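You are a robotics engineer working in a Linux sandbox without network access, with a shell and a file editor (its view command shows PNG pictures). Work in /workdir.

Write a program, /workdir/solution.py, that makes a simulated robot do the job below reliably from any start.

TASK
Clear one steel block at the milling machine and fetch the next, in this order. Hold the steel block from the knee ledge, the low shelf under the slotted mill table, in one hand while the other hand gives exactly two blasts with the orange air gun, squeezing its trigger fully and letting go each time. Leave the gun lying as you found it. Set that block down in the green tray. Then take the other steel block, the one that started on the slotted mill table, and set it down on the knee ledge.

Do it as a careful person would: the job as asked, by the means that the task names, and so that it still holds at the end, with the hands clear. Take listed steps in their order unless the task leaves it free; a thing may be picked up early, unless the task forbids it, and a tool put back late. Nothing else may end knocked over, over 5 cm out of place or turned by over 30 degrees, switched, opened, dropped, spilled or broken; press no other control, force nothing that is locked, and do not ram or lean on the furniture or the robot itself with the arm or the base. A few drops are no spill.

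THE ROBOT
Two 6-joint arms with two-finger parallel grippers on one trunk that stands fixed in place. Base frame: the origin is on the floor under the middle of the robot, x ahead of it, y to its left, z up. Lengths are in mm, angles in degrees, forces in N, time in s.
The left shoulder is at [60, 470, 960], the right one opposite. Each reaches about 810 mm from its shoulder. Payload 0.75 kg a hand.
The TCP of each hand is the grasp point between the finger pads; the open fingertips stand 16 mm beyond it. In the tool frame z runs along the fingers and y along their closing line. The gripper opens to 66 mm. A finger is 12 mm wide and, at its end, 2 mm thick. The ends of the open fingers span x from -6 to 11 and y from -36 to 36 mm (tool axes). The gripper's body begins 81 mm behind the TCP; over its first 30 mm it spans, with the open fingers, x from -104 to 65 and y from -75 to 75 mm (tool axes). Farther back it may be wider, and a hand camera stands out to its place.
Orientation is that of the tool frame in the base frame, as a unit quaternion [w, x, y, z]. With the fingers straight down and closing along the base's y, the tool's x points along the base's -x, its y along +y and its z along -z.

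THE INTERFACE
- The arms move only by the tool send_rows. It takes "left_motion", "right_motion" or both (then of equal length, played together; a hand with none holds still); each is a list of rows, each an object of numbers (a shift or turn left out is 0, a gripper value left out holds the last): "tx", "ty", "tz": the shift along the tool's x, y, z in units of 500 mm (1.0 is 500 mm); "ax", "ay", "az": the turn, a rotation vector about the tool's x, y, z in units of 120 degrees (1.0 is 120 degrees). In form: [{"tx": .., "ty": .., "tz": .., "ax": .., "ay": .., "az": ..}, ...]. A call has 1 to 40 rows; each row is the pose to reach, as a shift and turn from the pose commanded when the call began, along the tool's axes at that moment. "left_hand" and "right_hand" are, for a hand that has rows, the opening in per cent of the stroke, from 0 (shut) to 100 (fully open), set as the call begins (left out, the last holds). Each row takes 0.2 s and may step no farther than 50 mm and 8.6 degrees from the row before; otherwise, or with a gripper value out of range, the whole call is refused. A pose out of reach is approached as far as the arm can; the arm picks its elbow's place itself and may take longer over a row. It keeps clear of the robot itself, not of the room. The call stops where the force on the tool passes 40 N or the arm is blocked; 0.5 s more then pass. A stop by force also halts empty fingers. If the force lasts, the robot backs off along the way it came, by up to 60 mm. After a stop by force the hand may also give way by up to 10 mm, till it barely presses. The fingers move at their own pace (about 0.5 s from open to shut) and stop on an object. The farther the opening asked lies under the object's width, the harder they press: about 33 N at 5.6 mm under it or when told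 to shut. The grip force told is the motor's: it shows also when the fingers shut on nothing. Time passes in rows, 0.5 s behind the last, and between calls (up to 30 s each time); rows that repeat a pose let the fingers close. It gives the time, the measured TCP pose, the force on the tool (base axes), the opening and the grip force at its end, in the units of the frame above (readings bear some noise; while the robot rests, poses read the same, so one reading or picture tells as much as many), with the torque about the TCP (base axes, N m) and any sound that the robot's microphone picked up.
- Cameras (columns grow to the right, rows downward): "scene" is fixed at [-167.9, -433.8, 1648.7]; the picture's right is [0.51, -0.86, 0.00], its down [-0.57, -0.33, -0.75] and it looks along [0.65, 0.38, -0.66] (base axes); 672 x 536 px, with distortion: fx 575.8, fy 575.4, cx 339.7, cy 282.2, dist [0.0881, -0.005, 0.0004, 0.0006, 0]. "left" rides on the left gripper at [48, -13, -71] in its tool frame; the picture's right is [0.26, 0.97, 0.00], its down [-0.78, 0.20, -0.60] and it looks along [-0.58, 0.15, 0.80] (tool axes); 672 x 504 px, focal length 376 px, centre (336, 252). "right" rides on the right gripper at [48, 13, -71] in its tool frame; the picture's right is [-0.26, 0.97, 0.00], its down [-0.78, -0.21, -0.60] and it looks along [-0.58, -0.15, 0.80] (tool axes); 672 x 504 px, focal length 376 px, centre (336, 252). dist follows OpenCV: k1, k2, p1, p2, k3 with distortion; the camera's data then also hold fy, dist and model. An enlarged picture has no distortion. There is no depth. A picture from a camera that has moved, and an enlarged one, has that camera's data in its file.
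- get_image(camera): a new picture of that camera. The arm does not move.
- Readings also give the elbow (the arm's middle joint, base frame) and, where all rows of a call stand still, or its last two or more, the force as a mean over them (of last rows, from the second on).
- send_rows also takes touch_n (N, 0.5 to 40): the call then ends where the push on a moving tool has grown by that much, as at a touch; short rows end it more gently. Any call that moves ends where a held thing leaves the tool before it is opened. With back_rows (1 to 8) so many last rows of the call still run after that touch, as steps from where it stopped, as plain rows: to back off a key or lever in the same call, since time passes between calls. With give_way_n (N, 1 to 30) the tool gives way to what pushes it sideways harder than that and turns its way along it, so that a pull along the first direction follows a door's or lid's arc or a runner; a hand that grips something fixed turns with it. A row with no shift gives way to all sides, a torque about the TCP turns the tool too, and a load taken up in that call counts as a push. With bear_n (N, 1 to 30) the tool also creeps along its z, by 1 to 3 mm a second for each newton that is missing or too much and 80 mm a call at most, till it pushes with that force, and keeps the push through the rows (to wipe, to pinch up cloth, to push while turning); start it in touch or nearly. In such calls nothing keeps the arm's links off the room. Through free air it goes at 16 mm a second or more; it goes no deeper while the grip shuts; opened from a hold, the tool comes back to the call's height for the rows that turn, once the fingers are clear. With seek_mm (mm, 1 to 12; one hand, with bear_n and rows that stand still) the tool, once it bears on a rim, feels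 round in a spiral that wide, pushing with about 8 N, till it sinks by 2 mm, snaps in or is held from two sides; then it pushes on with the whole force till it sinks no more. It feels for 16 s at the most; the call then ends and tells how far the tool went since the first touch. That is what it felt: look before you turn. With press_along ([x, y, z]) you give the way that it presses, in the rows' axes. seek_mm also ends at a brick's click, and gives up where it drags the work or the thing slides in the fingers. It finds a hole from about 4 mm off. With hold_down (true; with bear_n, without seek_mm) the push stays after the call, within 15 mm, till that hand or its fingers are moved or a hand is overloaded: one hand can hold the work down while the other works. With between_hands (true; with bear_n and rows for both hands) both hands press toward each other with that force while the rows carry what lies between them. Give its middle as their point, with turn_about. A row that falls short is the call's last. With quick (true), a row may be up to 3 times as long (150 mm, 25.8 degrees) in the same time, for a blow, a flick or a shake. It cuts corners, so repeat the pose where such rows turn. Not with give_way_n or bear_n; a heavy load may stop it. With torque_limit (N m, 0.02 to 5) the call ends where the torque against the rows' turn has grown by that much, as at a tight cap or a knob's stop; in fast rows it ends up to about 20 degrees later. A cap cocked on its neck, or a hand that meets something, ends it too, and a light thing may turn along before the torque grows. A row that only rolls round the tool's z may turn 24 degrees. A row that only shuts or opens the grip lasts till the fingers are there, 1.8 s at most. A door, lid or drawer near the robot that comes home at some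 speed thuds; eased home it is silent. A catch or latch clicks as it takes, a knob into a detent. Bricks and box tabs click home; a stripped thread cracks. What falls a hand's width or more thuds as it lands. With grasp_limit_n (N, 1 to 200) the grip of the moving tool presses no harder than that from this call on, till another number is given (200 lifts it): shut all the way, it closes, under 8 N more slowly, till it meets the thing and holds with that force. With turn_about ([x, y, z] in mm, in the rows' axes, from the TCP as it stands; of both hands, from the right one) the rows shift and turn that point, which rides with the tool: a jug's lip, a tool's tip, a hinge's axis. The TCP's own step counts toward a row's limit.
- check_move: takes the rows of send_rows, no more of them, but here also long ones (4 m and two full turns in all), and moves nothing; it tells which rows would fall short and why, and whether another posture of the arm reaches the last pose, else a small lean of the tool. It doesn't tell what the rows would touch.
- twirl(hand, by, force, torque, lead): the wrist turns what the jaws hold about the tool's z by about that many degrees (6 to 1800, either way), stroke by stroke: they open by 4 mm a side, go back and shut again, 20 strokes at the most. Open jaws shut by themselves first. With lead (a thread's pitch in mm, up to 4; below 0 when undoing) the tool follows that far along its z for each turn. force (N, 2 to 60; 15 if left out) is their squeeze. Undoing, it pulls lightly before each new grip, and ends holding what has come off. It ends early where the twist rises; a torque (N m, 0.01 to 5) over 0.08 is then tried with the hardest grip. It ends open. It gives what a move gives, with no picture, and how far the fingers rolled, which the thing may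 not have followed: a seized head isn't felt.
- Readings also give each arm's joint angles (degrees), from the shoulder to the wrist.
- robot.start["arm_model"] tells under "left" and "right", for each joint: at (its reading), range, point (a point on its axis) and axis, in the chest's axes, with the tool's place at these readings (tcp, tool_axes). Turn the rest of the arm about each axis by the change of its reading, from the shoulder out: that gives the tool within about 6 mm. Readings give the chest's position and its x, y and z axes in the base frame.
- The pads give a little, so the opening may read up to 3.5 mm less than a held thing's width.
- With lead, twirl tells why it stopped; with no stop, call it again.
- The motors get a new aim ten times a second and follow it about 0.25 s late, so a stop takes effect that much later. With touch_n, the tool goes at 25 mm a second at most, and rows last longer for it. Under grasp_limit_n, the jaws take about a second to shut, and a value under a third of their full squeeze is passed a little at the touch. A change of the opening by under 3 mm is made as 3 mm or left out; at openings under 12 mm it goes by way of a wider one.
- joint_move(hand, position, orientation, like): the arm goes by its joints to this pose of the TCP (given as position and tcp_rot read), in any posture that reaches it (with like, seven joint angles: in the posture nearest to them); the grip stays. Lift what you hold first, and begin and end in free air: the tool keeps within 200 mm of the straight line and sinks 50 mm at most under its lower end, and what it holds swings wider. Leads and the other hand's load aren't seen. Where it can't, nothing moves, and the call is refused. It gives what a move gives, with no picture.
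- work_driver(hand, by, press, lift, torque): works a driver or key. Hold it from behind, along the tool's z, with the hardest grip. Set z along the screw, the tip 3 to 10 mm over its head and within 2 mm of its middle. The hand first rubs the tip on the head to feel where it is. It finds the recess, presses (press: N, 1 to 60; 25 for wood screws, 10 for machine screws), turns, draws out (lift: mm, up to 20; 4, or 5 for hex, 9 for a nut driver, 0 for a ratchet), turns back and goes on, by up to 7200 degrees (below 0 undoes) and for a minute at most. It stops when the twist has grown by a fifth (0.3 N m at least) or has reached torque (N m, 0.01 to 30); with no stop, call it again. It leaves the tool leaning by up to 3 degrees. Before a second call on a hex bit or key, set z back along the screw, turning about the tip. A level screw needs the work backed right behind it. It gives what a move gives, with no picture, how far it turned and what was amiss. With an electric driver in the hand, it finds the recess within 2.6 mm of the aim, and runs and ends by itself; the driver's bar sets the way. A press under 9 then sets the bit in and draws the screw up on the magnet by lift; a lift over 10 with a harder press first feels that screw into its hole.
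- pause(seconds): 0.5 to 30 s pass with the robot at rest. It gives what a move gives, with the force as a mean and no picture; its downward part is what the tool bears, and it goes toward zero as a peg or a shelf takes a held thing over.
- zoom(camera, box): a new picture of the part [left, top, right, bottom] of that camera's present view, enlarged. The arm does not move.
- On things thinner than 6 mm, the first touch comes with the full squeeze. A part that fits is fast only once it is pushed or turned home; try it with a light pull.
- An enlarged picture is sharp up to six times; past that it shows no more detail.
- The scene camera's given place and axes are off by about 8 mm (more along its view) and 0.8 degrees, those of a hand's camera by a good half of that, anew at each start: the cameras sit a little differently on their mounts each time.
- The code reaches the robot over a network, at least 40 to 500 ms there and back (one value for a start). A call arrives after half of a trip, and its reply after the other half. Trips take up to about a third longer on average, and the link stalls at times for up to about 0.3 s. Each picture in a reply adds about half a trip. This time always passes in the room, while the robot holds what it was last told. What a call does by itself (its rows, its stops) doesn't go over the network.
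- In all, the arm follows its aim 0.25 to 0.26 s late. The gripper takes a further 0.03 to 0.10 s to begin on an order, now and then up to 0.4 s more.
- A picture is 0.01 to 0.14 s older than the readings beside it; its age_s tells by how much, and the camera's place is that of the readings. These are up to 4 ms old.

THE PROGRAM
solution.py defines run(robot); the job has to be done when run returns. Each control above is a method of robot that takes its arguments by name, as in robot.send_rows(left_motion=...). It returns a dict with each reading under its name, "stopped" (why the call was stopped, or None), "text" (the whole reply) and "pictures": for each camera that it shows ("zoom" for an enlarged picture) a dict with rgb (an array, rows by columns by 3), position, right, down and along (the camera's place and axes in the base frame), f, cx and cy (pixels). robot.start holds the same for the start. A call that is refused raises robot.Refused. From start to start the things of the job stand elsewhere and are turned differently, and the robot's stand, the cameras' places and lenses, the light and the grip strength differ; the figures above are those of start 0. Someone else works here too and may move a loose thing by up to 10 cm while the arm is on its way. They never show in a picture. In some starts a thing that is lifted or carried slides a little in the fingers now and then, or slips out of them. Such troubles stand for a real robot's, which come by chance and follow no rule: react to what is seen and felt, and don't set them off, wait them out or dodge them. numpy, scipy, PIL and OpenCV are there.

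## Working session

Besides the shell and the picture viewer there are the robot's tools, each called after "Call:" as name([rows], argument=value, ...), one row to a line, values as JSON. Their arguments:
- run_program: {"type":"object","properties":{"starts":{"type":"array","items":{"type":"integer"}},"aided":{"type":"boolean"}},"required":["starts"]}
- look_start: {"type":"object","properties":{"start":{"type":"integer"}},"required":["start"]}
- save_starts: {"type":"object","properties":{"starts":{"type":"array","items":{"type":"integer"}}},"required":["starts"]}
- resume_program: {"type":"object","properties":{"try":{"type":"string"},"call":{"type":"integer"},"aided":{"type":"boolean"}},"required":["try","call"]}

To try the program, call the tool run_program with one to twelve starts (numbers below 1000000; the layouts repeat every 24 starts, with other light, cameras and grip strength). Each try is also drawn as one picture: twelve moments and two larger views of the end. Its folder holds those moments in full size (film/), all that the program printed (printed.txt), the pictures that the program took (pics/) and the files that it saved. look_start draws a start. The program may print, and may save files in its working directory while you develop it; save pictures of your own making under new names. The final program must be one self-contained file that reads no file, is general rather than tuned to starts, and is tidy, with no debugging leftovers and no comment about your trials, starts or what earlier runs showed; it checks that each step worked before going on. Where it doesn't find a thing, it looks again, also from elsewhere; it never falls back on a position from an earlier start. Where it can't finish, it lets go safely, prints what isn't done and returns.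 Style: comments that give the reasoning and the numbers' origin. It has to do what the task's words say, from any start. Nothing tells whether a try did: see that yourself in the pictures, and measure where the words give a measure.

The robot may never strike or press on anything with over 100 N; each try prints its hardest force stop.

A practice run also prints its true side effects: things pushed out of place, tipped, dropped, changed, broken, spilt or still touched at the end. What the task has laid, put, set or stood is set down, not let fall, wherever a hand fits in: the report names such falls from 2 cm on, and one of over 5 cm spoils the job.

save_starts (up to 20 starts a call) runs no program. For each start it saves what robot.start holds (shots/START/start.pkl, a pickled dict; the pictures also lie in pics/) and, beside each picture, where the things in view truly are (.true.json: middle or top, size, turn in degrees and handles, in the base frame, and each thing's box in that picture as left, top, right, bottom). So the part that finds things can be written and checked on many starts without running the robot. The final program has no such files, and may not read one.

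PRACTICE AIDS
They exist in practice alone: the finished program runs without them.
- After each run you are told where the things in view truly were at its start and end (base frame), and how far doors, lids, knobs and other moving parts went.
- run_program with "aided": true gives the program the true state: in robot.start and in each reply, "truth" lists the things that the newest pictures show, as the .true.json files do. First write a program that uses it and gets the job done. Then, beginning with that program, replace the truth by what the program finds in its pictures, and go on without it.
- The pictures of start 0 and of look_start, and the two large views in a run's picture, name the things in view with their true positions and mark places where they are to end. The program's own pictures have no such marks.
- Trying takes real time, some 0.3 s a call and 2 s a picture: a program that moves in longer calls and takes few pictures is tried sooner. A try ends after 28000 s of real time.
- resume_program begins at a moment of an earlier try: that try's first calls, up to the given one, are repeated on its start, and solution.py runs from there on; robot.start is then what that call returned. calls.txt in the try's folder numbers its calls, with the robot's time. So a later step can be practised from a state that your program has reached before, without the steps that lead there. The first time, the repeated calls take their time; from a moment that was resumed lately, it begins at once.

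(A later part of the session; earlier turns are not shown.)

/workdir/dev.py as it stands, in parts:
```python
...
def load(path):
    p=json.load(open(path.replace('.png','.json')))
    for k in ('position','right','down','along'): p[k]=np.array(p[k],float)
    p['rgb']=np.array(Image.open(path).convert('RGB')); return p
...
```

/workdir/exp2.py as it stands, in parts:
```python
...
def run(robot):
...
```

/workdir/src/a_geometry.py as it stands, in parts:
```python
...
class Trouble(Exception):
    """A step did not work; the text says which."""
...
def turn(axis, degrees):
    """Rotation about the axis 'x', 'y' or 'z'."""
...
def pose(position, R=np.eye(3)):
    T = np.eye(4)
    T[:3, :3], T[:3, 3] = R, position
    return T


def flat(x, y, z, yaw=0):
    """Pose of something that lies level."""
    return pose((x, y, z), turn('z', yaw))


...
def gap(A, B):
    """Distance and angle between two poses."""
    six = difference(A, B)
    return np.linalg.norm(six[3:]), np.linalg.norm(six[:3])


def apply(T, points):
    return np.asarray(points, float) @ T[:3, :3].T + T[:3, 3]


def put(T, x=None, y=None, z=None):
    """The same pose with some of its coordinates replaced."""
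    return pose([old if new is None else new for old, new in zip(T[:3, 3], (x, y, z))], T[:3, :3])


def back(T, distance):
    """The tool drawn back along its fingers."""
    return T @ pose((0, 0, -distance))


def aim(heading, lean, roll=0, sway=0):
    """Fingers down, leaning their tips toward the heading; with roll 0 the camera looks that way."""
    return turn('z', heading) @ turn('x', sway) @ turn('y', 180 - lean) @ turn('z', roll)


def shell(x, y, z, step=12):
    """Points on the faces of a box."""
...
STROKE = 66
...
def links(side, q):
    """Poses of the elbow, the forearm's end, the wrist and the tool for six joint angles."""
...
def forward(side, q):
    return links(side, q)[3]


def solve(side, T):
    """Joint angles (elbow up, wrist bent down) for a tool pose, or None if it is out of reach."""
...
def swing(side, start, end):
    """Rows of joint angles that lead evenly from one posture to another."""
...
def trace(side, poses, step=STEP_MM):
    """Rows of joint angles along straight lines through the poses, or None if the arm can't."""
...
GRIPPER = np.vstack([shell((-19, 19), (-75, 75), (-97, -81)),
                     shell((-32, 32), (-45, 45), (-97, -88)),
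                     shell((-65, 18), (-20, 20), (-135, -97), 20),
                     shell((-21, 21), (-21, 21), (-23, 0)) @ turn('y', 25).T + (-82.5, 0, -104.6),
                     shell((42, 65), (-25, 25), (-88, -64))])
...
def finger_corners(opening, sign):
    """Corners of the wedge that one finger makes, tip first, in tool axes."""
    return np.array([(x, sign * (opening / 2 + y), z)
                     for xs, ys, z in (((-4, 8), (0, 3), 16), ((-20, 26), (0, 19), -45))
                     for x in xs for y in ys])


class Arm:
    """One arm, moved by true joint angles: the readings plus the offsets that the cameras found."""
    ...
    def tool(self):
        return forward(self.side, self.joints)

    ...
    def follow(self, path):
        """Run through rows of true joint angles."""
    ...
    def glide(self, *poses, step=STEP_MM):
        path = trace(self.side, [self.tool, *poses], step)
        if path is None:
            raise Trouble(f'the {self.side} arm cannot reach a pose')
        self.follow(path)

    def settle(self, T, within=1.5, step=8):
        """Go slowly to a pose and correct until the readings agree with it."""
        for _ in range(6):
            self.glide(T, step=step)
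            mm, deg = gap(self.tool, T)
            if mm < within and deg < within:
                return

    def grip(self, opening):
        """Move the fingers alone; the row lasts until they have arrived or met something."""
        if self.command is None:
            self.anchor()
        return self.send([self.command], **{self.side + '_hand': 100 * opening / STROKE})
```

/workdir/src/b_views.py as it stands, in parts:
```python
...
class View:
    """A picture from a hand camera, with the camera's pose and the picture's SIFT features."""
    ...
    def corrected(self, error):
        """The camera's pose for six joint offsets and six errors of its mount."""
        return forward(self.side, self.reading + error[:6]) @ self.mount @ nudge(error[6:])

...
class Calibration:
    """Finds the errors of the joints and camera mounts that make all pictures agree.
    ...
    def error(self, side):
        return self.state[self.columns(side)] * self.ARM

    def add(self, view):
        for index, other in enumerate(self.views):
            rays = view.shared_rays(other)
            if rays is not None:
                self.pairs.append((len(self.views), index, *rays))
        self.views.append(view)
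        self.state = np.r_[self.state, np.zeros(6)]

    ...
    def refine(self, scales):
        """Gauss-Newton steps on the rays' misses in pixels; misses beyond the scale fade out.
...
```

```bash
cd /workdir/src && cat > c_scene.py <<'E'
# ----------------------------------------------------------------------------------- the scene

# The shapes below were measured in calibrated pictures; where they stand is found at each run.
# The machine's axes: origin on the floor under the middle of the ledge's front edge, x into the
# machine. The table overhangs most of the ledge, so hands have to come in from the front.
LEDGE_Z, TABLE_Z = 728, 940
LEDGE_END, WAY_FRONT, TABLE_FRONT = 170, 87, 97
MACHINE = [((0, 390), (-LEDGE_END, LEDGE_END), (400, LEDGE_Z)),  # knee
           ((TABLE_FRONT, 400), (-486, 514), (882, TABLE_Z)),    # table
           ((132, 390), (-272, 266), (LEDGE_Z, 882)),            # saddle
           ((103, 140), (84, 163), (804, 828)),                  # table lock
           ((72, 140), (-211, -185), (782, 848)),                # saddle lock
           ((92, 140), (232, 272), (735, 790)),                  # air valve
           ((-120, 0), (-80, 88), (560, 727)),                   # cross handwheel
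           ((110, 300), (514, 640), (780, 965)),                 # left handwheel
           ((163, 310), (-68, 95), (TABLE_Z, 962)),              # fixture plate
           ((288, 352), (-166, -60), (TABLE_Z, 987)),            # its right clamp
           ((308, 332), (-130, -106), (TABLE_Z, 1022)),          # and that clamp's stud
           ((285, 355), (90, 170), (TABLE_Z, 1022)),             # its left clamp
           ((100, 460), (-425, -382), (TABLE_Z, 968)),           # the file at the table's end
           ((197, 353), (-74, 82), (1050, 1330)),                # spindle
           ((95, 550), (-160, 170), (1320, 1800)),               # head
           ((400, 800), (-130, 140), (700, 1800))]               # column
STAND = ((-400, 177), (-700, 700), (780, 833))  # the robot's own, in the base frame

BLOCK_SIDE, BLOCK_HEIGHT = 42, 36  # a block's pose is that of its middle

# The tray's axes: origin under its middle, y along its long side.
TRAY_HALF, TRAY_RIM, TRAY_FLOOR = (100, 130), 28, 2
TRAY = [((x - 5, x + 5), (-130, 130), (0, TRAY_RIM)) for x in (-95, 95)] + \
       [((-100, 100), (y - 5, y + 5), (0, TRAY_RIM)) for y in (-125, 125)]

# The gun's axes: origin on the ledge between the trigger's end and the back of the handle,
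# y toward the nozzle. Its orange outline is that of the body and of the trigger.
GUN_HEIGHT, NOZZLE = 22, (-5, 191)
GUN_OUTLINE = [[(-26, 86), (-4, 86), (-7, 38), (17, -39), (13, -48), (-1, -52), (-11, -44),
                (-34, 15), (-29, 78)],
               [(-4, 63), (15, 35), (29, -4), (23, -6), (7, 31), (-5, 52)]]
GUN = [((-34, 10), (-52, 86), (0, GUN_HEIGHT)),  # body
       ((10, 29), (-52, 45), (0, 17)),           # trigger
       ((-20, -1), (86, 192), (0, 14)),          # tube
       ((0, 22), (-90, -52), (0, 16))]           # hose coupling

FIRST, SECOND, AIR_GUN, GREEN_TRAY = 'first block', 'second block', 'air gun', 'green tray'
BLOCK = [((-21, 21), (-21, 21), (-18, 18))]
SHAPES = {FIRST: BLOCK, SECOND: BLOCK, AIR_GUN: GUN, GREEN_TRAY: TRAY}


def outline_points(side, q, hand_points):
    """Points on an arm and on what its hand carries."""
    frames = links(side, q)
    return np.vstack([apply(T, part) for T, part in zip(frames, (*LINKS, hand_points))])


class Room:
    """Tells for joint angles how far an arm stays from boxes and from the other arm."""

    def __init__(self, side, boxes, other_arm, opening, load, allowance):
        self.side, self.other_arm = side, cKDTree(other_arm)
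        limits = np.array([box for _, box in boxes], float)
        frames = np.array([np.linalg.inv(T @ pose(middle))
                           for (T, _), middle in zip(boxes, limits.mean(2))])
        self.into_boxes = frames[:, :3].transpose(2, 1, 0).reshape(4, -1)
        self.halves = (limits[:, :, 1] - limits[:, :, 0]).T / 2

        # Fingertips and a held block have to come near things: they get the allowance.
        tips, roots = [], []
        for sign in (-1, 1):
            corners = finger_corners(opening, sign)
            for share in np.linspace(0, 1.6, 9):  # the fingers go on to the rail
                ring = corners[:4] + min(share, 1) * (corners[4:] - corners[:4])
                ring[:, 2] = 16 - 61 * share
                (tips if share < 0.5 else roots).append(ring)
        if load is not None:
            tips.append(apply(load, shell(*BLOCK[0], 21)))
        self.points = np.vstack([GRIPPER, *roots, *tips])
        self.allowance = np.zeros(sum(map(len, LINKS)) + len(self.points))
        self.allowance[-sum(map(len, tips)):] = allowance

    def __call__(self, q):
        points = outline_points(self.side, q, self.points)
        local = points @ self.into_boxes[:3] + self.into_boxes[3]
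        out = np.abs(local.reshape(len(points), 3, -1)) - self.halves
        distance = np.sqrt((np.maximum(out, 0) ** 2).sum(1)) + np.minimum(out.max(1), 0)
        # The points lie some 12 mm apart, so two outlines may be nearer than their points.
        to_arm = self.other_arm.query(points, distance_upper_bound=80)[0].min() - 6
        return min((distance.min(1) + self.allowance).min(), to_arm)

    def along(self, path):
        return -math.inf if path is None else min(map(self, path))


E
cd .. && cat > gunpose.py <<'E'
import time
for f in 'a_geometry','b_views','c_scene': exec(open(f'src/{f}.py').read())
from scipy.optimize import differential_evolution
for off in ((0,0),(50,-50),(0,-100)):
    M=flat(350+off[0],-74+off[1],0); G0=flat(405+off[0],-162+off[1],728)
    mach=[(M,b) for b in MACHINE]+[(np.eye(4),STAND)]; gun=[(G0,b) for b in GUN]
    far=np.array([[0,2000,0.]])
    r1=Room('right',mach,far,66,None,20); r2=Room('right',gun,far,66,None,0)
    out=[]
    for heading in (105,110):
      for lean,roll,hd in [(l,0,0) for l in (-40,-35,-30,-25,-15,0,15,25,35)]+[(l,180,0) for l in (-35,-25,-15,0,15,25,35)]:
        for sway in (0,-4,-7):
            R=aim(heading,lean,roll,sway); 
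            tip=np.array([0,0,733.5])+G0[:3,3]*[1,1,0]
            low=min(apply(pose((0,0,0),R),np.vstack([finger_corners(66,s)[:4] for s in (-1,1)]))[:,2])
            P=G0[:3,3]*[1,1,0]-11*R[:,2]*[1,1,0]+[0,0,732-low]
            G=pose(P,R); q=solve('right',G)
            if q is None: continue
            H=put(G,z=P[2]+24); qh=solve('right',H)
            if qh is None: continue
            out.append((round(r1(qh)),round(r1(q)),heading,lean,roll,sway,P.round().tolist(),q.round().tolist()))
    for o in sorted(out)[::-1][:8]: print(o)
    print()
t=time.time(); [r1(q) for _ in range(100) if q is not None or 1 for q in [np.array([53,48,80,-24,67,-40.])]]; print((time.time()-t)*10,'ms',len(r1.allowance))
E
python gunpose.py
```

```text
(22, 22, 110, -40, 0, 0, [403.0, -155.0, 747.0], [56.0, 57.0, 69.0, -32.0, 82.0, -42.0])
(17, 24, 110, -40, 0, -4, [402.0, -156.0, 749.0], [56.0, 55.0, 72.0, -34.0, 79.0, -38.0])
(17, 22, 105, -40, 0, -4, [403.0, -155.0, 749.0], [56.0, 57.0, 69.0, -32.0, 82.0, -36.0])
(17, 19, 110, -35, 0, 0, [403.0, -156.0, 747.0], [54.0, 54.0, 72.0, -29.0, 77.0, -43.0])
(16, 16, 105, -40, 0, 0, [403.0, -155.0, 747.0], [55.0, 59.0, 65.0, -30.0, 85.0, -40.0])
(15, 15, 110, -35, 180, 0, [403.0, -156.0, 750.0], [54.0, 54.0, 72.0, -29.0, 77.0, 137.0])
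(14, 14, 105, -35, 0, 0, [403.0, -156.0, 747.0], [54.0, 55.0, 69.0, -27.0, 80.0, -41.0])
(13, 24, 110, -35, 0, -4, [402.0, -156.0, 750.0], [55.0, 52.0, 76.0, -32.0, 74.0, -39.0])

(22, 22, 110, -40, 0, 0, [453.0, -205.0, 747.0], [48.0, 55.0, 72.0, -36.0, 77.0, -46.0])
(17, 24, 110, -40, 0, -4, [452.0, -206.0, 749.0], [48.0, 53.0, 76.0, -38.0, 74.0, -42.0])
(17, 22, 105, -40, 0, -4, [453.0, -205.0, 749.0], [48.0, 55.0, 72.0, -36.0, 78.0, -40.0])
(17, 19, 110, -35, 0, 0, [453.0, -206.0, 747.0], [46.0, 53.0, 75.0, -33.0, 73.0, -48.0])
(16, 16, 105, -40, 0, 0, [453.0, -205.0, 747.0], [47.0, 57.0, 68.0, -33.0, 81.0, -45.0])
(15, 15, 110, -35, 180, 0, [453.0, -206.0, 750.0], [46.0, 52.0, 75.0, -32.0, 73.0, 132.0])
(14, 14, 105, -35, 0, 0, [453.0, -206.0, 747.0], [46.0, 54.0, 71.0, -30.0, 76.0, -46.0])
(13, 24, 110, -35, 0, -4, [452.0, -206.0, 750.0], [47.0, 51.0, 79.0, -35.0, 69.0, -43.0])

(22, 22, 110, -40, 0, 0, [403.0, -255.0, 747.0], [48.0, 45.0, 95.0, -38.0, 67.0, -38.0])
(17, 24, 110, -40, 0, -4, [402.0, -256.0, 749.0], [49.0, 44.0, 97.0, -41.0, 65.0, -33.0])
(17, 22, 105, -40, 0, -4, [403.0, -255.0, 749.0], [48.0, 45.0, 94.0, -38.0, 68.0, -32.0])
(17, 19, 110, -35, 0, 0, [403.0, -256.0, 747.0], [47.0, 43.0, 97.0, -35.0, 63.0, -41.0])
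(16, 16, 105, -40, 0, 0, [403.0, -255.0, 747.0], [48.0, 46.0, 92.0, -35.0, 70.0, -37.0])
(15, 15, 110, -35, 180, 0, [403.0, -256.0, 750.0], [47.0, 42.0, 97.0, -35.0, 63.0, 139.0])
(14, 14, 105, -35, 0, 0, [403.0, -256.0, 747.0], [46.0, 44.0, 94.0, -33.0, 66.0, -39.0])
(13, 24, 110, -35, 0, -4, [402.0, -256.0, 750.0], [47.0, 41.0, 100.0, -38.0, 60.0, -36.0])
Traceback (most recent call last):
  File "/workdir/gunpose.py", line 24, in <module>
    t=time.time(); [r1(q) for _ in range(100) if q is not None or 1 for q in [np.array([53,48,80,-24,67,-40.])]]; print((time.time()-t)*10,'ms',len(r1.allowance))
                                                 ^
UnboundLocalError: cannot access local variable 'q' where it is not associated with a value
```

```bash
cd /workdir/src && cat > e_job.py <<'E'
# ------------------------------------------------------------------------------------- the job

PARK = {'left': pose((300, 410, 1130), aim(0, 0)), 'right': pose((300, -450, 1130), aim(0, 0))}
# First looks (x, y, z, heading, lean, roll), high up and near the robot, where the start poses
# show free air. They turn every joint and overlap between the hands, as the calibration needs.
SURVEY = {'right': [(300, -400, 1120, 0, 0, 0), (280, -260, 1080, 20, -10, 0),
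                    (290, -80, 1070, 20, -5, 20), (300, -140, 1050, 50, 0, 110),
                    (320, -160, 1100, 30, 25, -30), (320, -280, 1060, 30, 15, -70)],
          'left': [(300, 300, 1120, 0, 0, 0), (280, 160, 1080, -20, -10, 0),
                   (290, -10, 1060, -30, -3, -30), (300, 40, 1050, -50, 0, -110),
                   (320, 60, 1100, -30, 25, 30), (320, 170, 1060, -30, 15, 70)]}

AMPLE = 20        # free room that counts as safe: paths are followed to within about 10 mm
BLOCK_OPENING = 56  # 7 mm a side round a block; wider would brush the nozzle beside it
GRIP_HEIGHT = 8   # TCP over a block's middle: it hangs stably and the tips end 7 mm over the top
HOVER = 55        # from here the camera sees the whole block and the tips are above it
CARRY_Z = TABLE_Z + TRAY_RIM + AMPLE + BLOCK_HEIGHT / 2 + GRIP_HEIGHT  # clears the tray's rim


class Job:
    def __init__(self, robot):
        self.robot = robot
        self.left, self.right = Arm(robot, 'left'), Arm(robot, 'right')
        self.calibration = Calibration()
        self.machine = None
        self.places = {}  # poses of the loose things, as last seen
        self.blasts = 0

    # ----- seeing

    def look(self, arm):
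        """Take a picture; with an empty hand it also improves the calibration."""
        view = View(arm)
        if arm.load is None:
            self.calibration.add(view)
            if self.machine is not None:
                self.calibrate((3, 1.5, 1, 0.6, 0.6))
        else:
            view.camera = view.corrected(self.calibration.error(arm.side))
        return view

    def calibrate(self, scales):
        meeting = self.calibration.refine(scales)
        for arm in (self.left, self.right):
            arm.offsets = self.calibration.error(arm.side)[:6]
        return meeting

    def survey(self):
        for arm in (self.left, self.right):
            arm.grip(STROKE)
            arm.follow(swing(arm.side, arm.joints, solve(arm.side, PARK[arm.side])))
        for arm in (self.right, self.left):
            for *position, heading, lean, roll in SURVEY[arm.side]:
                T = pose(position, aim(heading, lean, roll))
                arm.follow(swing(arm.side, arm.joints, solve(arm.side, T)))
                self.look(arm)
            arm.follow(swing(arm.side, arm.joints, solve(arm.side, PARK[arm.side])))
        self.calibrate((20, 10, 5, 3, 2, 1, 1))
        self.calibrate((1, 0.6, 0.6, 0.6))
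        self.locate()

    # ----- planning

    def other(self, arm):
        return self.right if arm is self.left else self.left

    def room(self, arm, without=(), opening=None, load=None, allowance=15, other_joints=None):
        boxes = [(np.eye(4), STAND)] + [(self.machine, box) for box in MACHINE]
        boxes += [(T, box) for name, T in self.places.items() if name not in without
                  for box in SHAPES[name]]
        other = self.other(arm)
        fingers = [finger_corners(other.opening, sign) for sign in (-1, 1)]
        held = [] if other.load is None else [apply(other.load, shell(*BLOCK[0]))]
        points = outline_points(other.side, other.joints if other_joints is None else other_joints,
                                np.vstack([GRIPPER, *fingers, *held]))
        return Room(arm.side, boxes, points, opening or arm.opening, load, allowance)

    def way_out(self, side, q):
        """Postures that lead from this one into the free air before and above the table."""
        T, front = forward(side, q), self.machine[0, 3] - 10
        x, z = min(T[0, 3], front), T[2, 3]
        if z < TABLE_Z:
            poses = [put(T, x=x, z=height) for height in (max(z + 20, 850), 960, 1070)]
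        else:
            poses = [put(T, z=max(z, 1070)), put(T, x=x, z=max(z, 1070))]
        return [q for q in (solve(side, T) for T in poses) if q is not None]

    def travel(self, arm, T):
        """Move an empty hand to a pose, by the shortest chain of by-ways that keeps well clear."""
        side, goal = arm.side, solve(arm.side, T)
        if goal is None:
            raise Trouble(f'the {side} arm cannot reach a pose')
        room = self.room(arm, allowance=0)
        stops = [arm.joints, *self.way_out(side, arm.joints), solve(side, PARK[side]),
                 *self.way_out(side, goal)[::-1], goal]
        best = [(0, [], math.inf)]  # cost, rows and least room of the best way to each stop
        for stop in stops[1:]:
            ways = []
            for start, (cost, path, least) in zip(stops, best):
                leg = swing(side, start, stop)
                rooms = np.array([room(q) for q in leg])
                crowding = (np.maximum(2 * AMPLE - rooms, 0) ** 2).sum() / 50
                ways.append((cost + len(leg) + crowding, path + leg, min(least, rooms.min())))
            best.append(min(ways, key=lambda way: way[0]))
        _, path, least = best[-1]
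        if least < min(5, room(arm.joints) - 1):
            raise Trouble(f'no clear way for the {side} arm')
        arm.follow(path + path[-1:])

    def way_up(self, side, room, T):
        """Room and poses of the best way from setting a block down at T to the carrying lane.

        The lane runs just inside the table's edge, clear of the spindle, and the way rises over
        the ledge where it can, so that a block that slips has something near to land on.
        """
        front = self.machine[0, 3]
        lane = put(T, x=front + TABLE_FRONT + 25, z=CARRY_Z)
        if T[2, 3] > TABLE_Z:
            ways = [[T, put(T, z=CARRY_Z), lane]]
        else:
            lifted = put(T, z=max(T[2, 3], LEDGE_Z + 48))
            ways = [[T, lifted, put(T, x=x, z=LEDGE_Z + 85), put(T, x=x, z=CARRY_Z), lane]
                    for x in (front + 35, front + 10, front - 15)]
        best = (-math.inf, None)
        for way in ways:
            best = max(best, (min(room.along(trace(side, way)), AMPLE), way), key=lambda b: b[0])
            if best[0] == AMPLE:
                break
        return best

    def plan_carry(self, arm, room, start, spot):
        """Room and poses of the best way to bring a block to a spot, turning it but keeping it level."""
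        best = (-math.inf, None)
        leaving, away = self.way_up(arm.side, room, start)
        if leaving < 0:
            return best
        for angle in sorted(range(-90, 91, 15), key=abs):
            end = pose(spot, turn('z', angle) @ start[:3, :3])
            if solve(arm.side, end) is None or room(solve(arm.side, end)) <= best[0]:
                continue
            arriving, toward = self.way_up(arm.side, room, end)
            if arriving > best[0]:
                across = room.along(trace(arm.side, [away[-1], toward[-1]]))
                best = max(best, (min(leaving, across, arriving), away + toward[::-1]),
                           key=lambda b: b[0])
            if best[0] >= leaving:
                break
        return best

    def plan_grasp(self, arm, name):
        """The grasp with the most room at the block and on the way to where it has to go."""
        block = self.places[name]
        middle, yaw = block[:3, 3] + (0, 0, GRIP_HEIGHT), yaw_of(block)
        room = self.room(arm, without=[name], opening=BLOCK_OPENING)
        options = []
        for heading, lean, roll in itertools.product(yaw + np.arange(0, 360, 90),
                                                     (20, 27, 33, 39, 45), (0, 180)):
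            grasp = pose(middle, aim(heading, lean, roll))
            path = trace(arm.side, [back(grasp, HOVER + 10), grasp])
            if path:
                # Rolled over, the camera looks straight down on the block; a short move is better.
                bonus = roll / 90 - np.abs(path[0] - arm.joints).max() / 60
                options.append((min(room.along(path), AMPLE) + bonus, bonus, grasp))
        best = (-math.inf, None)
        for score, bonus, grasp in sorted(options, key=lambda option: -option[0]):
            if score <= best[0] or score - bonus < 5:
                break
            loaded = self.room(arm, [name], BLOCK_OPENING, np.linalg.inv(grasp) @ block, AMPLE)
            carrying, _ = self.plan_carry(arm, loaded, grasp, self.spot(name))
            if carrying > 5:
                best = max(best, (min(score, carrying + bonus), grasp), key=lambda b: b[0])
        if best[1] is None:
            raise Trouble(f'no clear grasp for the {name}')
        return best[1]

    def spot(self, name):
        """Where the TCP stands when a block has been set down where it belongs."""
        above = BLOCK_HEIGHT / 2 + GRIP_HEIGHT
        if name == FIRST:
            return apply(self.places[GREEN_TRAY], (0, 0, TRAY_FLOOR + above))
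        # The widest free patch of the ledge, between its edges, the slideway and the gun.
        x, y = np.mgrid[0:WAY_FRONT:2, -LEDGE_END:LEDGE_END:2].reshape(2, -1)
        points = apply(self.machine, np.c_[x, y, np.full(len(x), LEDGE_Z)])
        gun = apply(self.places[AIR_GUN], np.vstack([shell(*box, 4) for box in GUN]))
        to_gun = cKDTree(gun).query(points)[0]
        free = np.min([x, WAY_FRONT - x, LEDGE_END - np.abs(y), to_gun], 0) + to_gun / 20
        return points[free.argmax()] + (0, 0, above)

    # ----- the steps

    def take(self, arm, name):
        arm.grip(BLOCK_OPENING)
        for _ in range(4):
            grasp = self.plan_grasp(arm, name)
            self.travel(arm, back(grasp, HOVER))
            arm.settle(back(grasp, HOVER), 3)
            before = self.places[name]
            self.see(name, self.look(arm))
            if gap(before, self.places[name])[0] < 6:
                break
        grasp = self.places[name] @ np.linalg.inv(before) @ grasp
        arm.settle(back(grasp, 35))
        arm.settle(grasp)
        self.look(arm)
        arm.grip(0)
        arm.load = np.linalg.inv(arm.tool) @ self.places.pop(name)
        arm.settle(put(grasp, z=grasp[2, 3] + 22), 3)
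        self.look(arm)

    def set_down(self, arm, name):
        room = self.room(arm, opening=BLOCK_OPENING, load=arm.load, allowance=AMPLE)
        level = arm.tool
        _, way = self.plan_carry(arm, room, level, self.spot(name))
        if way is None:
            raise Trouble(f'no clear way for the {name}')
        end = way[-1]
        arm.glide(*way[1:-2])
        self.look(arm)
        arm.glide(way[-2])
        self.look(arm)
        arm.settle(put(end, z=end[2, 3] + 12), 2)
        for z in np.arange(9, -12, -3):
            arm.glide(put(end, z=end[2, 3] + z))
            self.note('down', z, (arm.tool[:3, 3] - end[:3, 3]).round(1))
            if arm.tool[2, 3] - end[2, 3] - z > 3.5:
                break
        self.places[name] = arm.tool @ arm.load
        arm.grip(BLOCK_OPENING)
        arm.load = None
        arm.glide(back(arm.tool, HOVER), step=10)
        self.look(arm)
        self.travel(arm, PARK[arm.side])

    def plan_squeeze(self):
        """Poses to look at the gun from, to cross over it and to squeeze it."""
        gun, room = self.places[AIR_GUN], self.room(self.right, [AIR_GUN], STROKE, allowance=AMPLE,
                                                    other_joints=solve('left', PARK['left']))
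        best = (-math.inf, None)
        for lean, sway in itertools.product((-26, -32, -38), (0, -4)):
            R = aim(108, lean, 0, sway)
            tips = np.vstack([finger_corners(STROKE, sign)[:4] for sign in (-1, 1)]) @ R.T
            squeeze = gun @ pose((-11 * R[0, 2], -11 * R[1, 2], 5 - tips[:, 2].min()), R)
            over = put(squeeze, z=squeeze[2, 3] + 24)
            before = put(over, x=over[0, 3] - 45, z=over[2, 3] + 20)
            score = min(room.along(trace('right', [before, over, squeeze])), AMPLE) + lean / 4
            best = max(best, (score, (before, over, squeeze)), key=lambda b: b[0])
        return best[1]

    def present(self, squeeze):
        """Hold the block just before the nozzle, turned so that the two hands have room."""
        arm = self.left
        room = self.room(arm, load=arm.load, allowance=AMPLE, other_joints=solve('right', squeeze))
        here = arm.tool
        x, y, _ = apply(self.places[AIR_GUN], (NOZZLE[0], NOZZLE[1] + 42, 0))
        y = min(y, self.machine[1, 3] + LEDGE_END - 22)
        best = (-math.inf, None)
        for angle in range(-105, 61, 15):
            T = pose((x, y, LEDGE_Z + 54), turn('z', angle) @ here[:3, :3])
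            path = trace('left', [here, T])
            if path:
                free = self.room(arm, load=arm.load, allowance=AMPLE).along(path)
                best = max(best, (min(room(path[-1]), 1.5 * free, 35) - abs(angle) / 30, T),
                           key=lambda b: b[0])
        self.note('present', best[0])
        arm.glide(best[1], step=12)
        arm.settle(best[1], 3)

    def blow_off(self):
        arm = self.right
        before, over, squeeze = self.plan_squeeze()
        self.present(squeeze)
        self.travel(arm, before)
        self.see(AIR_GUN, self.look(arm))
        before, over, squeeze = self.plan_squeeze()
        arm.settle(before, 3)
        arm.settle(over)
        self.look(arm)
        arm.settle(squeeze, 1, 5)
        for _ in range(2):
            self.note(arm.grip(0)['text'])
            self.look(arm)
            self.note(arm.grip(STROKE)['text'][-200:])
            self.look(arm)
        arm.settle(over, 3)
        arm.glide(before, step=10)
        self.look(arm)
        self.travel(arm, PARK['right'])

    def work(self):
        self.survey()
        self.take(self.left, FIRST)
        self.blow_off()
        self.set_down(self.left, FIRST)
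        self.take(self.right, SECOND)
        self.set_down(self.right, SECOND)


def yaw_of(T):
    return math.degrees(math.atan2(T[1, 0], T[0, 0]))


def run(robot):
    Job(robot).work()
E
cat > z_aided.py <<'E'


import pickle, traceback, time
NAMES={'half-chamfered steel block':FIRST,'raw steel block':SECOND,'air blow gun':AIR_GUN,'green tray':GREEN_TRAY}
class Spy:
    def __init__(s,robot):
        s.r=robot; s.start=robot.start; s.Refused=robot.Refused; s.truth={}; s.calls=[]; s.note(robot.start)
    def note(s,r):
        for t in r.get('truth') or []:
            if 'centre' in t or t['name']=='mill knee ledge': s.truth[t['name']]=t
    def __getattr__(s,name):
        def f(**k):
            r=getattr(s.r,name)(**k); s.note(r); s.calls.append((name,k,{a:b for a,b in r.items() if a!='pictures'})); return r
        return f
class Aided(Job):
    views=[]
    def note(s,*a): print(*a)
    def look(s,arm):
        v=super().look(arm); v.truth=dict(s.robot.truth); v.call=len(s.robot.calls); v.opening=arm.opening; v.load=arm.load; s.views.append(v); return v
    def locate(s):
        x,y,_=s.robot.truth['mill knee ledge']['top']; s.machine=flat(x-50,y+1,0)
        for n in NAMES.values(): s.see(n,None)
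    def see(s,name,view):
        t=s.robot.truth[[k for k in NAMES if NAMES[k]==name][0]]; x,y,z=t['centre']
        if name==AIR_GUN: s.places[name]=flat(x,y,728,t['yaw']+94)@pose((3,-61,0))
        elif name==GREEN_TRAY: s.places[name]=flat(x,y,940,t['yaw']+90)
        else: s.places[name]=flat(x,y,z,t['yaw'])
def run(robot):
    spy=Spy(robot); j=Aided(spy); j.views=[]
    try: j.work()
    except Exception: traceback.print_exc(); print(traceback.format_exc()[-600:])
    pickle.dump(dict(views=[{k:x for k,x in v.__dict__.items() if k not in('features','rays','free')} for v in j.views],calls=spy.calls,state=j.calibration.state),open('log.pkl','wb'))
E
cd .. && cat src/a_geometry.py src/b_views.py src/c_scene.py src/e_job.py src/z_aided.py > solution.py && cat > plan_test.py <<'E'
import pickle,glob,json,time
exec(open('solution.py').read())
class R: pass
for h in SURVEY:
    for *p,a,b,c in SURVEY[h]:
        q=solve(h,pose(p,aim(a,b,c))); print(h,None if q is None else q.round())
for s in range(24):
    r=R(); r.start=pickle.load(open(f'shots/{s}/start.pkl','rb')); r.truth={}
    for f in glob.glob(f'shots/{s}/pics/*.true.json'):
        for t in json.load(open(f))['things']:
            if 'centre' in t or t['name']=='mill knee ledge': r.truth[t['name']]=t
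    j=Aided(r); j.locate()
    for a in (j.left,j.right): a.reading=solve(a.side,PARK[a.side])
    o=[]
    for arm,n in ((j.left,FIRST),(j.right,SECOND)):
        t=time.time()
        try:
            g=j.plan_grasp(arm,n); room=j.room(arm,[n],56); ld=j.room(arm,[n],56,np.linalg.inv(g)@j.places[n],20)
            c,way=j.plan_carry(arm,ld,g,j.spot(n))
            hd=lambda g:round(math.degrees(math.atan2(g[1,2],g[0,2])))
            o.append((hd(g),round(math.degrees(math.acos(-g[2,2]))),'flip' if g[2,0]>0 else 'norm',round(room.along(trace(arm.side,[back(g,55),g]))),round(c),hd(way[-1]),round(time.time()-t,1)))
        except Trouble as e: o.append(str(e))
        j.places.pop(n)
    print(s,o)
print(j.spot(SECOND))
E
python plan_test.py
```

```text
right [ 16. -20.  99.  -0. 101.  16.]
right [ 41.  -4.  92.   4. 102.  22.]
right [ 58.  23.  56.   3. 105.  59.]
right [ 54.   9.  80.  -0.  91. 114.]
right [ 55.  -6.  93. -11.  71.  -3.]
right [ 37. -17. 109.  -2.  73. -62.]
left [-35. -11.  91.   0. 100. -35.]
left [-52.  10.  74.  -5. 105. -33.]
left None
left [ -61.   29.   50.    0.  101. -121.]
left [-63.  11.  72.  14.  76.  -4.]
left [-52.  -2.  94.   6.  74.  47.]
0 [(14, 33, 'flip', 20, 20, 14, 0.1), (13, 39, 'norm', 24, 20, 28, 0.2)]Traceback (most recent call last):
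  File "/workdir/plan_test.py", line 12, in <module>
    j=Aided(r); j.locate()
                ~~~~~~~~^^
  File "<string>", line 823, in locate
  File "<string>", line 825, in see
KeyError: 'green tray'
```

```bash
cd /workdir && sed -i 's/(290, -10, 1060, -30, -3, -30)/(285, 30, 1050, -30, -3, -30)/' src/e_job.py && cat src/a_geometry.py src/b_views.py src/c_scene.py src/e_job.py src/z_aided.py > solution.py && python - <<'E'
s=open('plan_test.py').read()
s=s.replace("    j=Aided(r); j.locate()","""    x,y,_=r.truth['mill knee ledge']['top']
    r.truth.setdefault('green tray',dict(centre=[x+160,y+281,954],yaw=-90)); r.truth.setdefault('air blow gun',dict(centre=[x+2,y-26,739],yaw=-94))
    j=Aided(r); j.locate()""")
open('plan_test.py','w').write(s)
E
python plan_test.py
```

```text
right [ 16. -20.  99.  -0. 101.  16.]
right [ 41.  -4.  92.   4. 102.  22.]
right [ 58.  23.  56.   3. 105.  59.]
right [ 54.   9.  80.  -0.  91. 114.]
right [ 55.  -6.  93. -11.  71.  -3.]
right [ 37. -17. 109.  -2.  73. -62.]
left [-35. -11.  91.   0. 100. -35.]
left [-52.  10.  74.  -5. 105. -33.]
left [-62.  32.  45.  -2. 106. -63.]
left [ -61.   29.   50.    0.  101. -121.]
left [-63.  11.  72.  14.  76.  -4.]
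left [-52.  -2.  94.   6.  74.  47.]
0 [(14, 33, 'flip', 20, 20, 14, 0.1), (13, 39, 'norm', 24, 20, 28, 0.2)]
1 [(-13, 39, 'flip', 21, 20, -13, 0.1), 'no clear grasp for the second block']
2 [(-31, 45, 'flip', 23, 15, -16, 0.2), (15, 39, 'norm', 24, 20, 30, 0.1)]
3 [(14, 45, 'flip', 18, 20, 14, 0.1), (8, 45, 'flip', 22, 20, 8, 0.3)]
4 [(-5, 45, 'flip', 19, 11, -5, 0.1), (3, 45, 'flip', 27, 20, 18, 0.2)]
5 [(-16, 39, 'flip', 24, 20, -16, 0.1), (2, 45, 'flip', 23, 20, 17, 0.4)]
6 [(-21, 33, 'flip', 24, 20, -6, 0.1), (9, 45, 'flip', 27, 20, 24, 0.3)]
7 [(-74, 39, 'flip', 15, 19, -74, 0.1), (35, 39, 'norm', 18, 18, 35, 0.2)]
8 [(-2, 39, 'flip', 19, 20, -2, 0.1), (47, 39, 'norm', 24, 20, 32, 0.4)]
9 [(-3, 45, 'flip', 22, 20, -3, 0.1), (-31, 45, 'flip', 22, 20, 29, 0.1)]
10 [(-25, 45, 'flip', 22, 19, -10, 0.2), (-30, 45, 'flip', 27, 20, 30, 0.1)]
11 [(14, 33, 'flip', 20, 20, 14, 0.1), (7, 39, 'norm', 19, 20, 37, 0.2)]
12 [(-1, 39, 'flip', 24, 20, -1, 0.1), (-38, 45, 'flip', 27, 20, 22, 0.1)]
13 [(5, 33, 'flip', 22, 20, 5, 0.1), (-46, 45, 'flip', 27, 20, 29, 0.2)]
14 [(4, 45, 'flip', 27, 20, 4, 0.1), (-76, 45, 'flip', 22, 20, 14, 0.2)]
15 [(26, 33, 'flip', 22, 20, 26, 0.1), (-37, 45, 'flip', 22, 20, 23, 0.1)]
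16 [(10, 39, 'flip', 20, 19, 10, 0.1), (75, 45, 'norm', 24, 20, 30, 0.2)]
17 [(-23, 39, 'flip', 23, 20, -8, 0.1), (19, 39, 'norm', 24, 20, 34, 0.3)]
18 [(17, 33, 'flip', 22, 20, 17, 0.1), (-19, 45, 'flip', 22, 20, 26, 0.1)]
19 [(6, 39, 'flip', 20, 20, 6, 0.1), (-9, 45, 'flip', 22, 20, 21, 0.1)]
20 [(14, 39, 'flip', 19, 20, 14, 0.1), (10, 39, 'norm', 24, 20, 40, 0.2)]
21 [(14, 33, 'flip', 20, 20, 14, 0.1), (72, 39, 'norm', 24, 20, 42, 0.4)]
22 [(11, 39, 'flip', 19, 20, 11, 0.1), (45, 39, 'norm', 24, 20, 45, 0.4)]
23 [(37, 45, 'flip', 12, 7, 37, 0.1), (-9, 39, 'flip', 12, 20, 36, 0.6)]
[382.  64. 754.]
```

Call:
run_program(starts=[0], aided=true)

```text
start 0: the program ran to its end; ended at 178 s after 100 calls; force stops 1, the hardest at 40 N; side effects: block table is still touched; picture: runs/007_start0/film.png
truly, at the start (base frame, mm): half-chamfered steel block middle [392.0, 65.0, 746.0], turned -76.0 degrees; orange air gun trigger middle [417.0, -134.0, 738.0], turned to -0.0 degrees (shut 0.0, open 14.0); green tray top [560.0, 206.0, 942.0], turned -91.0 degrees; raw steel block middle [636.0, -374.0, 958.0], turned -77.0 degrees; mill knee ledge top [400.0, -75.0, 728.0], turned -90.0 degrees; left table handwheel middle [558.0, 486.0, 873.0], turned to 0.0 degrees (shut 0.0, open 360.0); mains switch middle [458.0, -125.0, 1422.0], turned to 90.0 degrees (shut 0.0, open 90.0); spindle middle [625.0, -70.0, 1168.0], turned to 0.0 degrees (shut 0.0, open 360.0); quill lock lever middle [593.0, -198.0, 1332.0], turned to 0.0 degrees (shut 0.0, open 80.0); green tray middle [560.0, 206.0, 954.0], turned -90.0 degrees; saddle lock lever middle [463.0, -272.0, 805.0], turned to 0.0 degrees (shut 0.0, open 70.0); quill middle [625.0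, -70.0, 1292.0], slid to -0.0 (shut 0.0, open 60.0); speed dial middle [458.0, -125.0, 1475.0], turned to 0.0 degrees (shut -50.0, open 50.0); mill table middle [599.0, -46.0, 911.0], slid to 0.0 (shut -60.0, open 60.0); air blow gun middle [402.0, -101.0, 739.0], turned -94.0 degrees; flat file middle [631.0, -476.0, 947.0], turned -94.0 degrees
truly, at the end (base frame, mm): half-chamfered steel block middle [559.0, 210.0, 962.0], turned -105.0 degrees; green tray top [560.0, 206.0, 942.0], turned -91.0 degrees; raw steel block middle [439.0, 65.0, 981.0], turned -62.0 degrees; table lock lever middle [470.0, 65.0, 815.0], turned to 0.0 degrees (shut 0.0, open 70.0); green tray middle [560.0, 206.0, 954.0], turned -90.0 degrees; mill table middle [599.0, -46.0, 911.0], slid to 0.0 (shut -60.0, open 60.0); spindle middle [625.0, -70.0, 1168.0], turned to 0.0 degrees (shut 0.0, open 360.0); saddle middle [615.0, -75.0, 806.0], slid to 0.0 (shut -20.0, open 40.0); air blow gun middle [403.0, -105.0, 739.0], turned -93.0 degrees; quill middle [625.0, -70.0, 1292.0], slid to -0.0 (shut 0.0, open 60.0); left table handwheel middle [558.0, 486.0, 873.0], turned to 0.0 degrees (shut 0.0, open 360.0); saddle lock lever middle [463.0, -272.0, 805.0], turned to 0.0 degrees (shut 0.0, open 70.0); cross feed handwheel middle [306.0, -73.0, 645.0], turned to 0.0 degrees (shut 0.0, open 360.0)
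truly, parts that move: orange air gun trigger turns from 0 (shut) to 14 (open) degrees: -0 at the start, -0 to 14 on the way, -0 at the end; left table handwheel turns from 0 (shut) to 360 (open) degrees: 0 at the start, 0 to 0 on the way, 0 at the end; mains switch turns from 0 (shut) to 90 (open) degrees: 90 at the start, 90 to 90 on the way, 90 at the end; spindle turns from 0 (shut) to 360 (open) degrees: 0 at the start, 0 to 0 on the way, 0 at the end; quill lock lever turns from 0 (shut) to 80 (open) degrees: 0 at the start, 0 to 0 on the way, 0 at the end; saddle lock lever turns from 0 (shut) to 70 (open) degrees: 0 at the start, 0 to 0 on the way, 0 at the end; quill slides from 0 (shut) to 60 (open) mm: -0 at the start, -0 to -0 on the way, -0 at the end; speed dial turns from -50 (shut) to 50 (open) degrees: 0 at the start, 0 to 0 on the way, 0 at the end
ce: [4.0, -4.9, -9.8]
left_mean force: [3.55, -5.14, -10.62]
left_wrist_torque: [0.08, -0.04, 0.02]
left_gripper_width: 41.8
left_finger_force: 32.8
left_joint angles: [53.0, 34.2, 0.0, 103.3, -44.7, 18.1, -113.1]
left_elbow: [191.0, 296.0, 1175.1]
right_position: [400.8, -151.3, 743.1]
right_tcp_rot: [0.186, 0.773, -0.553, 0.25]
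right_force: [1.5, 3.1, 0.3]
right_mean force: [1.88, 3.21, -0.35]
right_wrist_torque: [-0.06, 0.1, -0.02]
right_gripper_width: 38.3
right_finger_force: 32.5
right_joint angles: [54.8, 56.4, 0.0, 68.7, -28.7, 80.2, -42.7]
right_elbow: [223.0, -239.0, 1077.1]
right joints allow a turn about the tool's z of: [210.0, -130.0]
chest position: [-0.0, -0.1, 960.1]
chest axes: [[1.0, 0.0, 0.0], [0.0, 1.0, 0.0], [0.0, 0.0, 1.0]]
heard: click
lbow: [223.0, -239.0, 1077.1]
right joints allow a turn about the tool's z of: [210.0, -130.0]
chest position: [0.1, -0.1, 960.1]
chest axes: [[1.0, 0.0, -0.0001], [0.0, 1.0, 0.0], [0.0001, 0.0, 1.0]]
down 9 [0.1 0.5 8.3]
down 6 [0.7 0.2 7.8]
down 3 [-0.1  0.3  3.7]
down 0 [ 1.1 -0.9  3.2]
down -3 [ 1.1 -0.8  3. ]
Traceback (most recent call last):
  File "solution.py", line 831, in run
    try: j.work()
         ~~~~~~^^
  File "solution.py", line 793, in work
    self.set_down(self.right, SECOND)
    ~~~~~~~~~~~~~^^^^^^^^^^^^^^^^^^^^
  File "solution.py", line 715, in set_down
    arm.glide(*way[1:-2])
    ~~~~~~~~~^^^^^^^^^^^^
  File "solution.py", line 261, in glide
    self.follow(path)
    ~~~~~~~~~~~^^^^^^
  File "solution.py", line 254, in follow
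    self.send(poses)
    ~~~~~~~~~^^^^^^^
  File "solution.py", line 239, in send
    raise Stopped(f"the {self.side} arm was stopped: {reply['stopped']}")
<run_path>.Stopped: the right arm was stopped: stopped in row 31 (right hand): the force on the tool passed its limit at 40 N (the readings are from after the stop); the commanded pose is now the measured one
^^^^^^^^^^^
  File "solution.py", line 715, in set_down
    arm.glide(*way[1:-2])
    ~~~~~~~~~^^^^^^^^^^^^
  File "solution.py", line 261, in glide
    self.follow(path)
    ~~~~~~~~~~~^^^^^^
  File "solution.py", line 254, in follow
    self.send(poses)
    ~~~~~~~~~^^^^^^^
  File "solution.py", line 239, in send
    raise Stopped(f"the {self.side} arm was stopped: {reply['stopped']}")
<run_path>.Stopped: the right arm was stopped: stopped in row 31 (right hand): the force on the tool passed its limit at 40 N (the readings are from after the stop); the commanded pose is now the measured one
```

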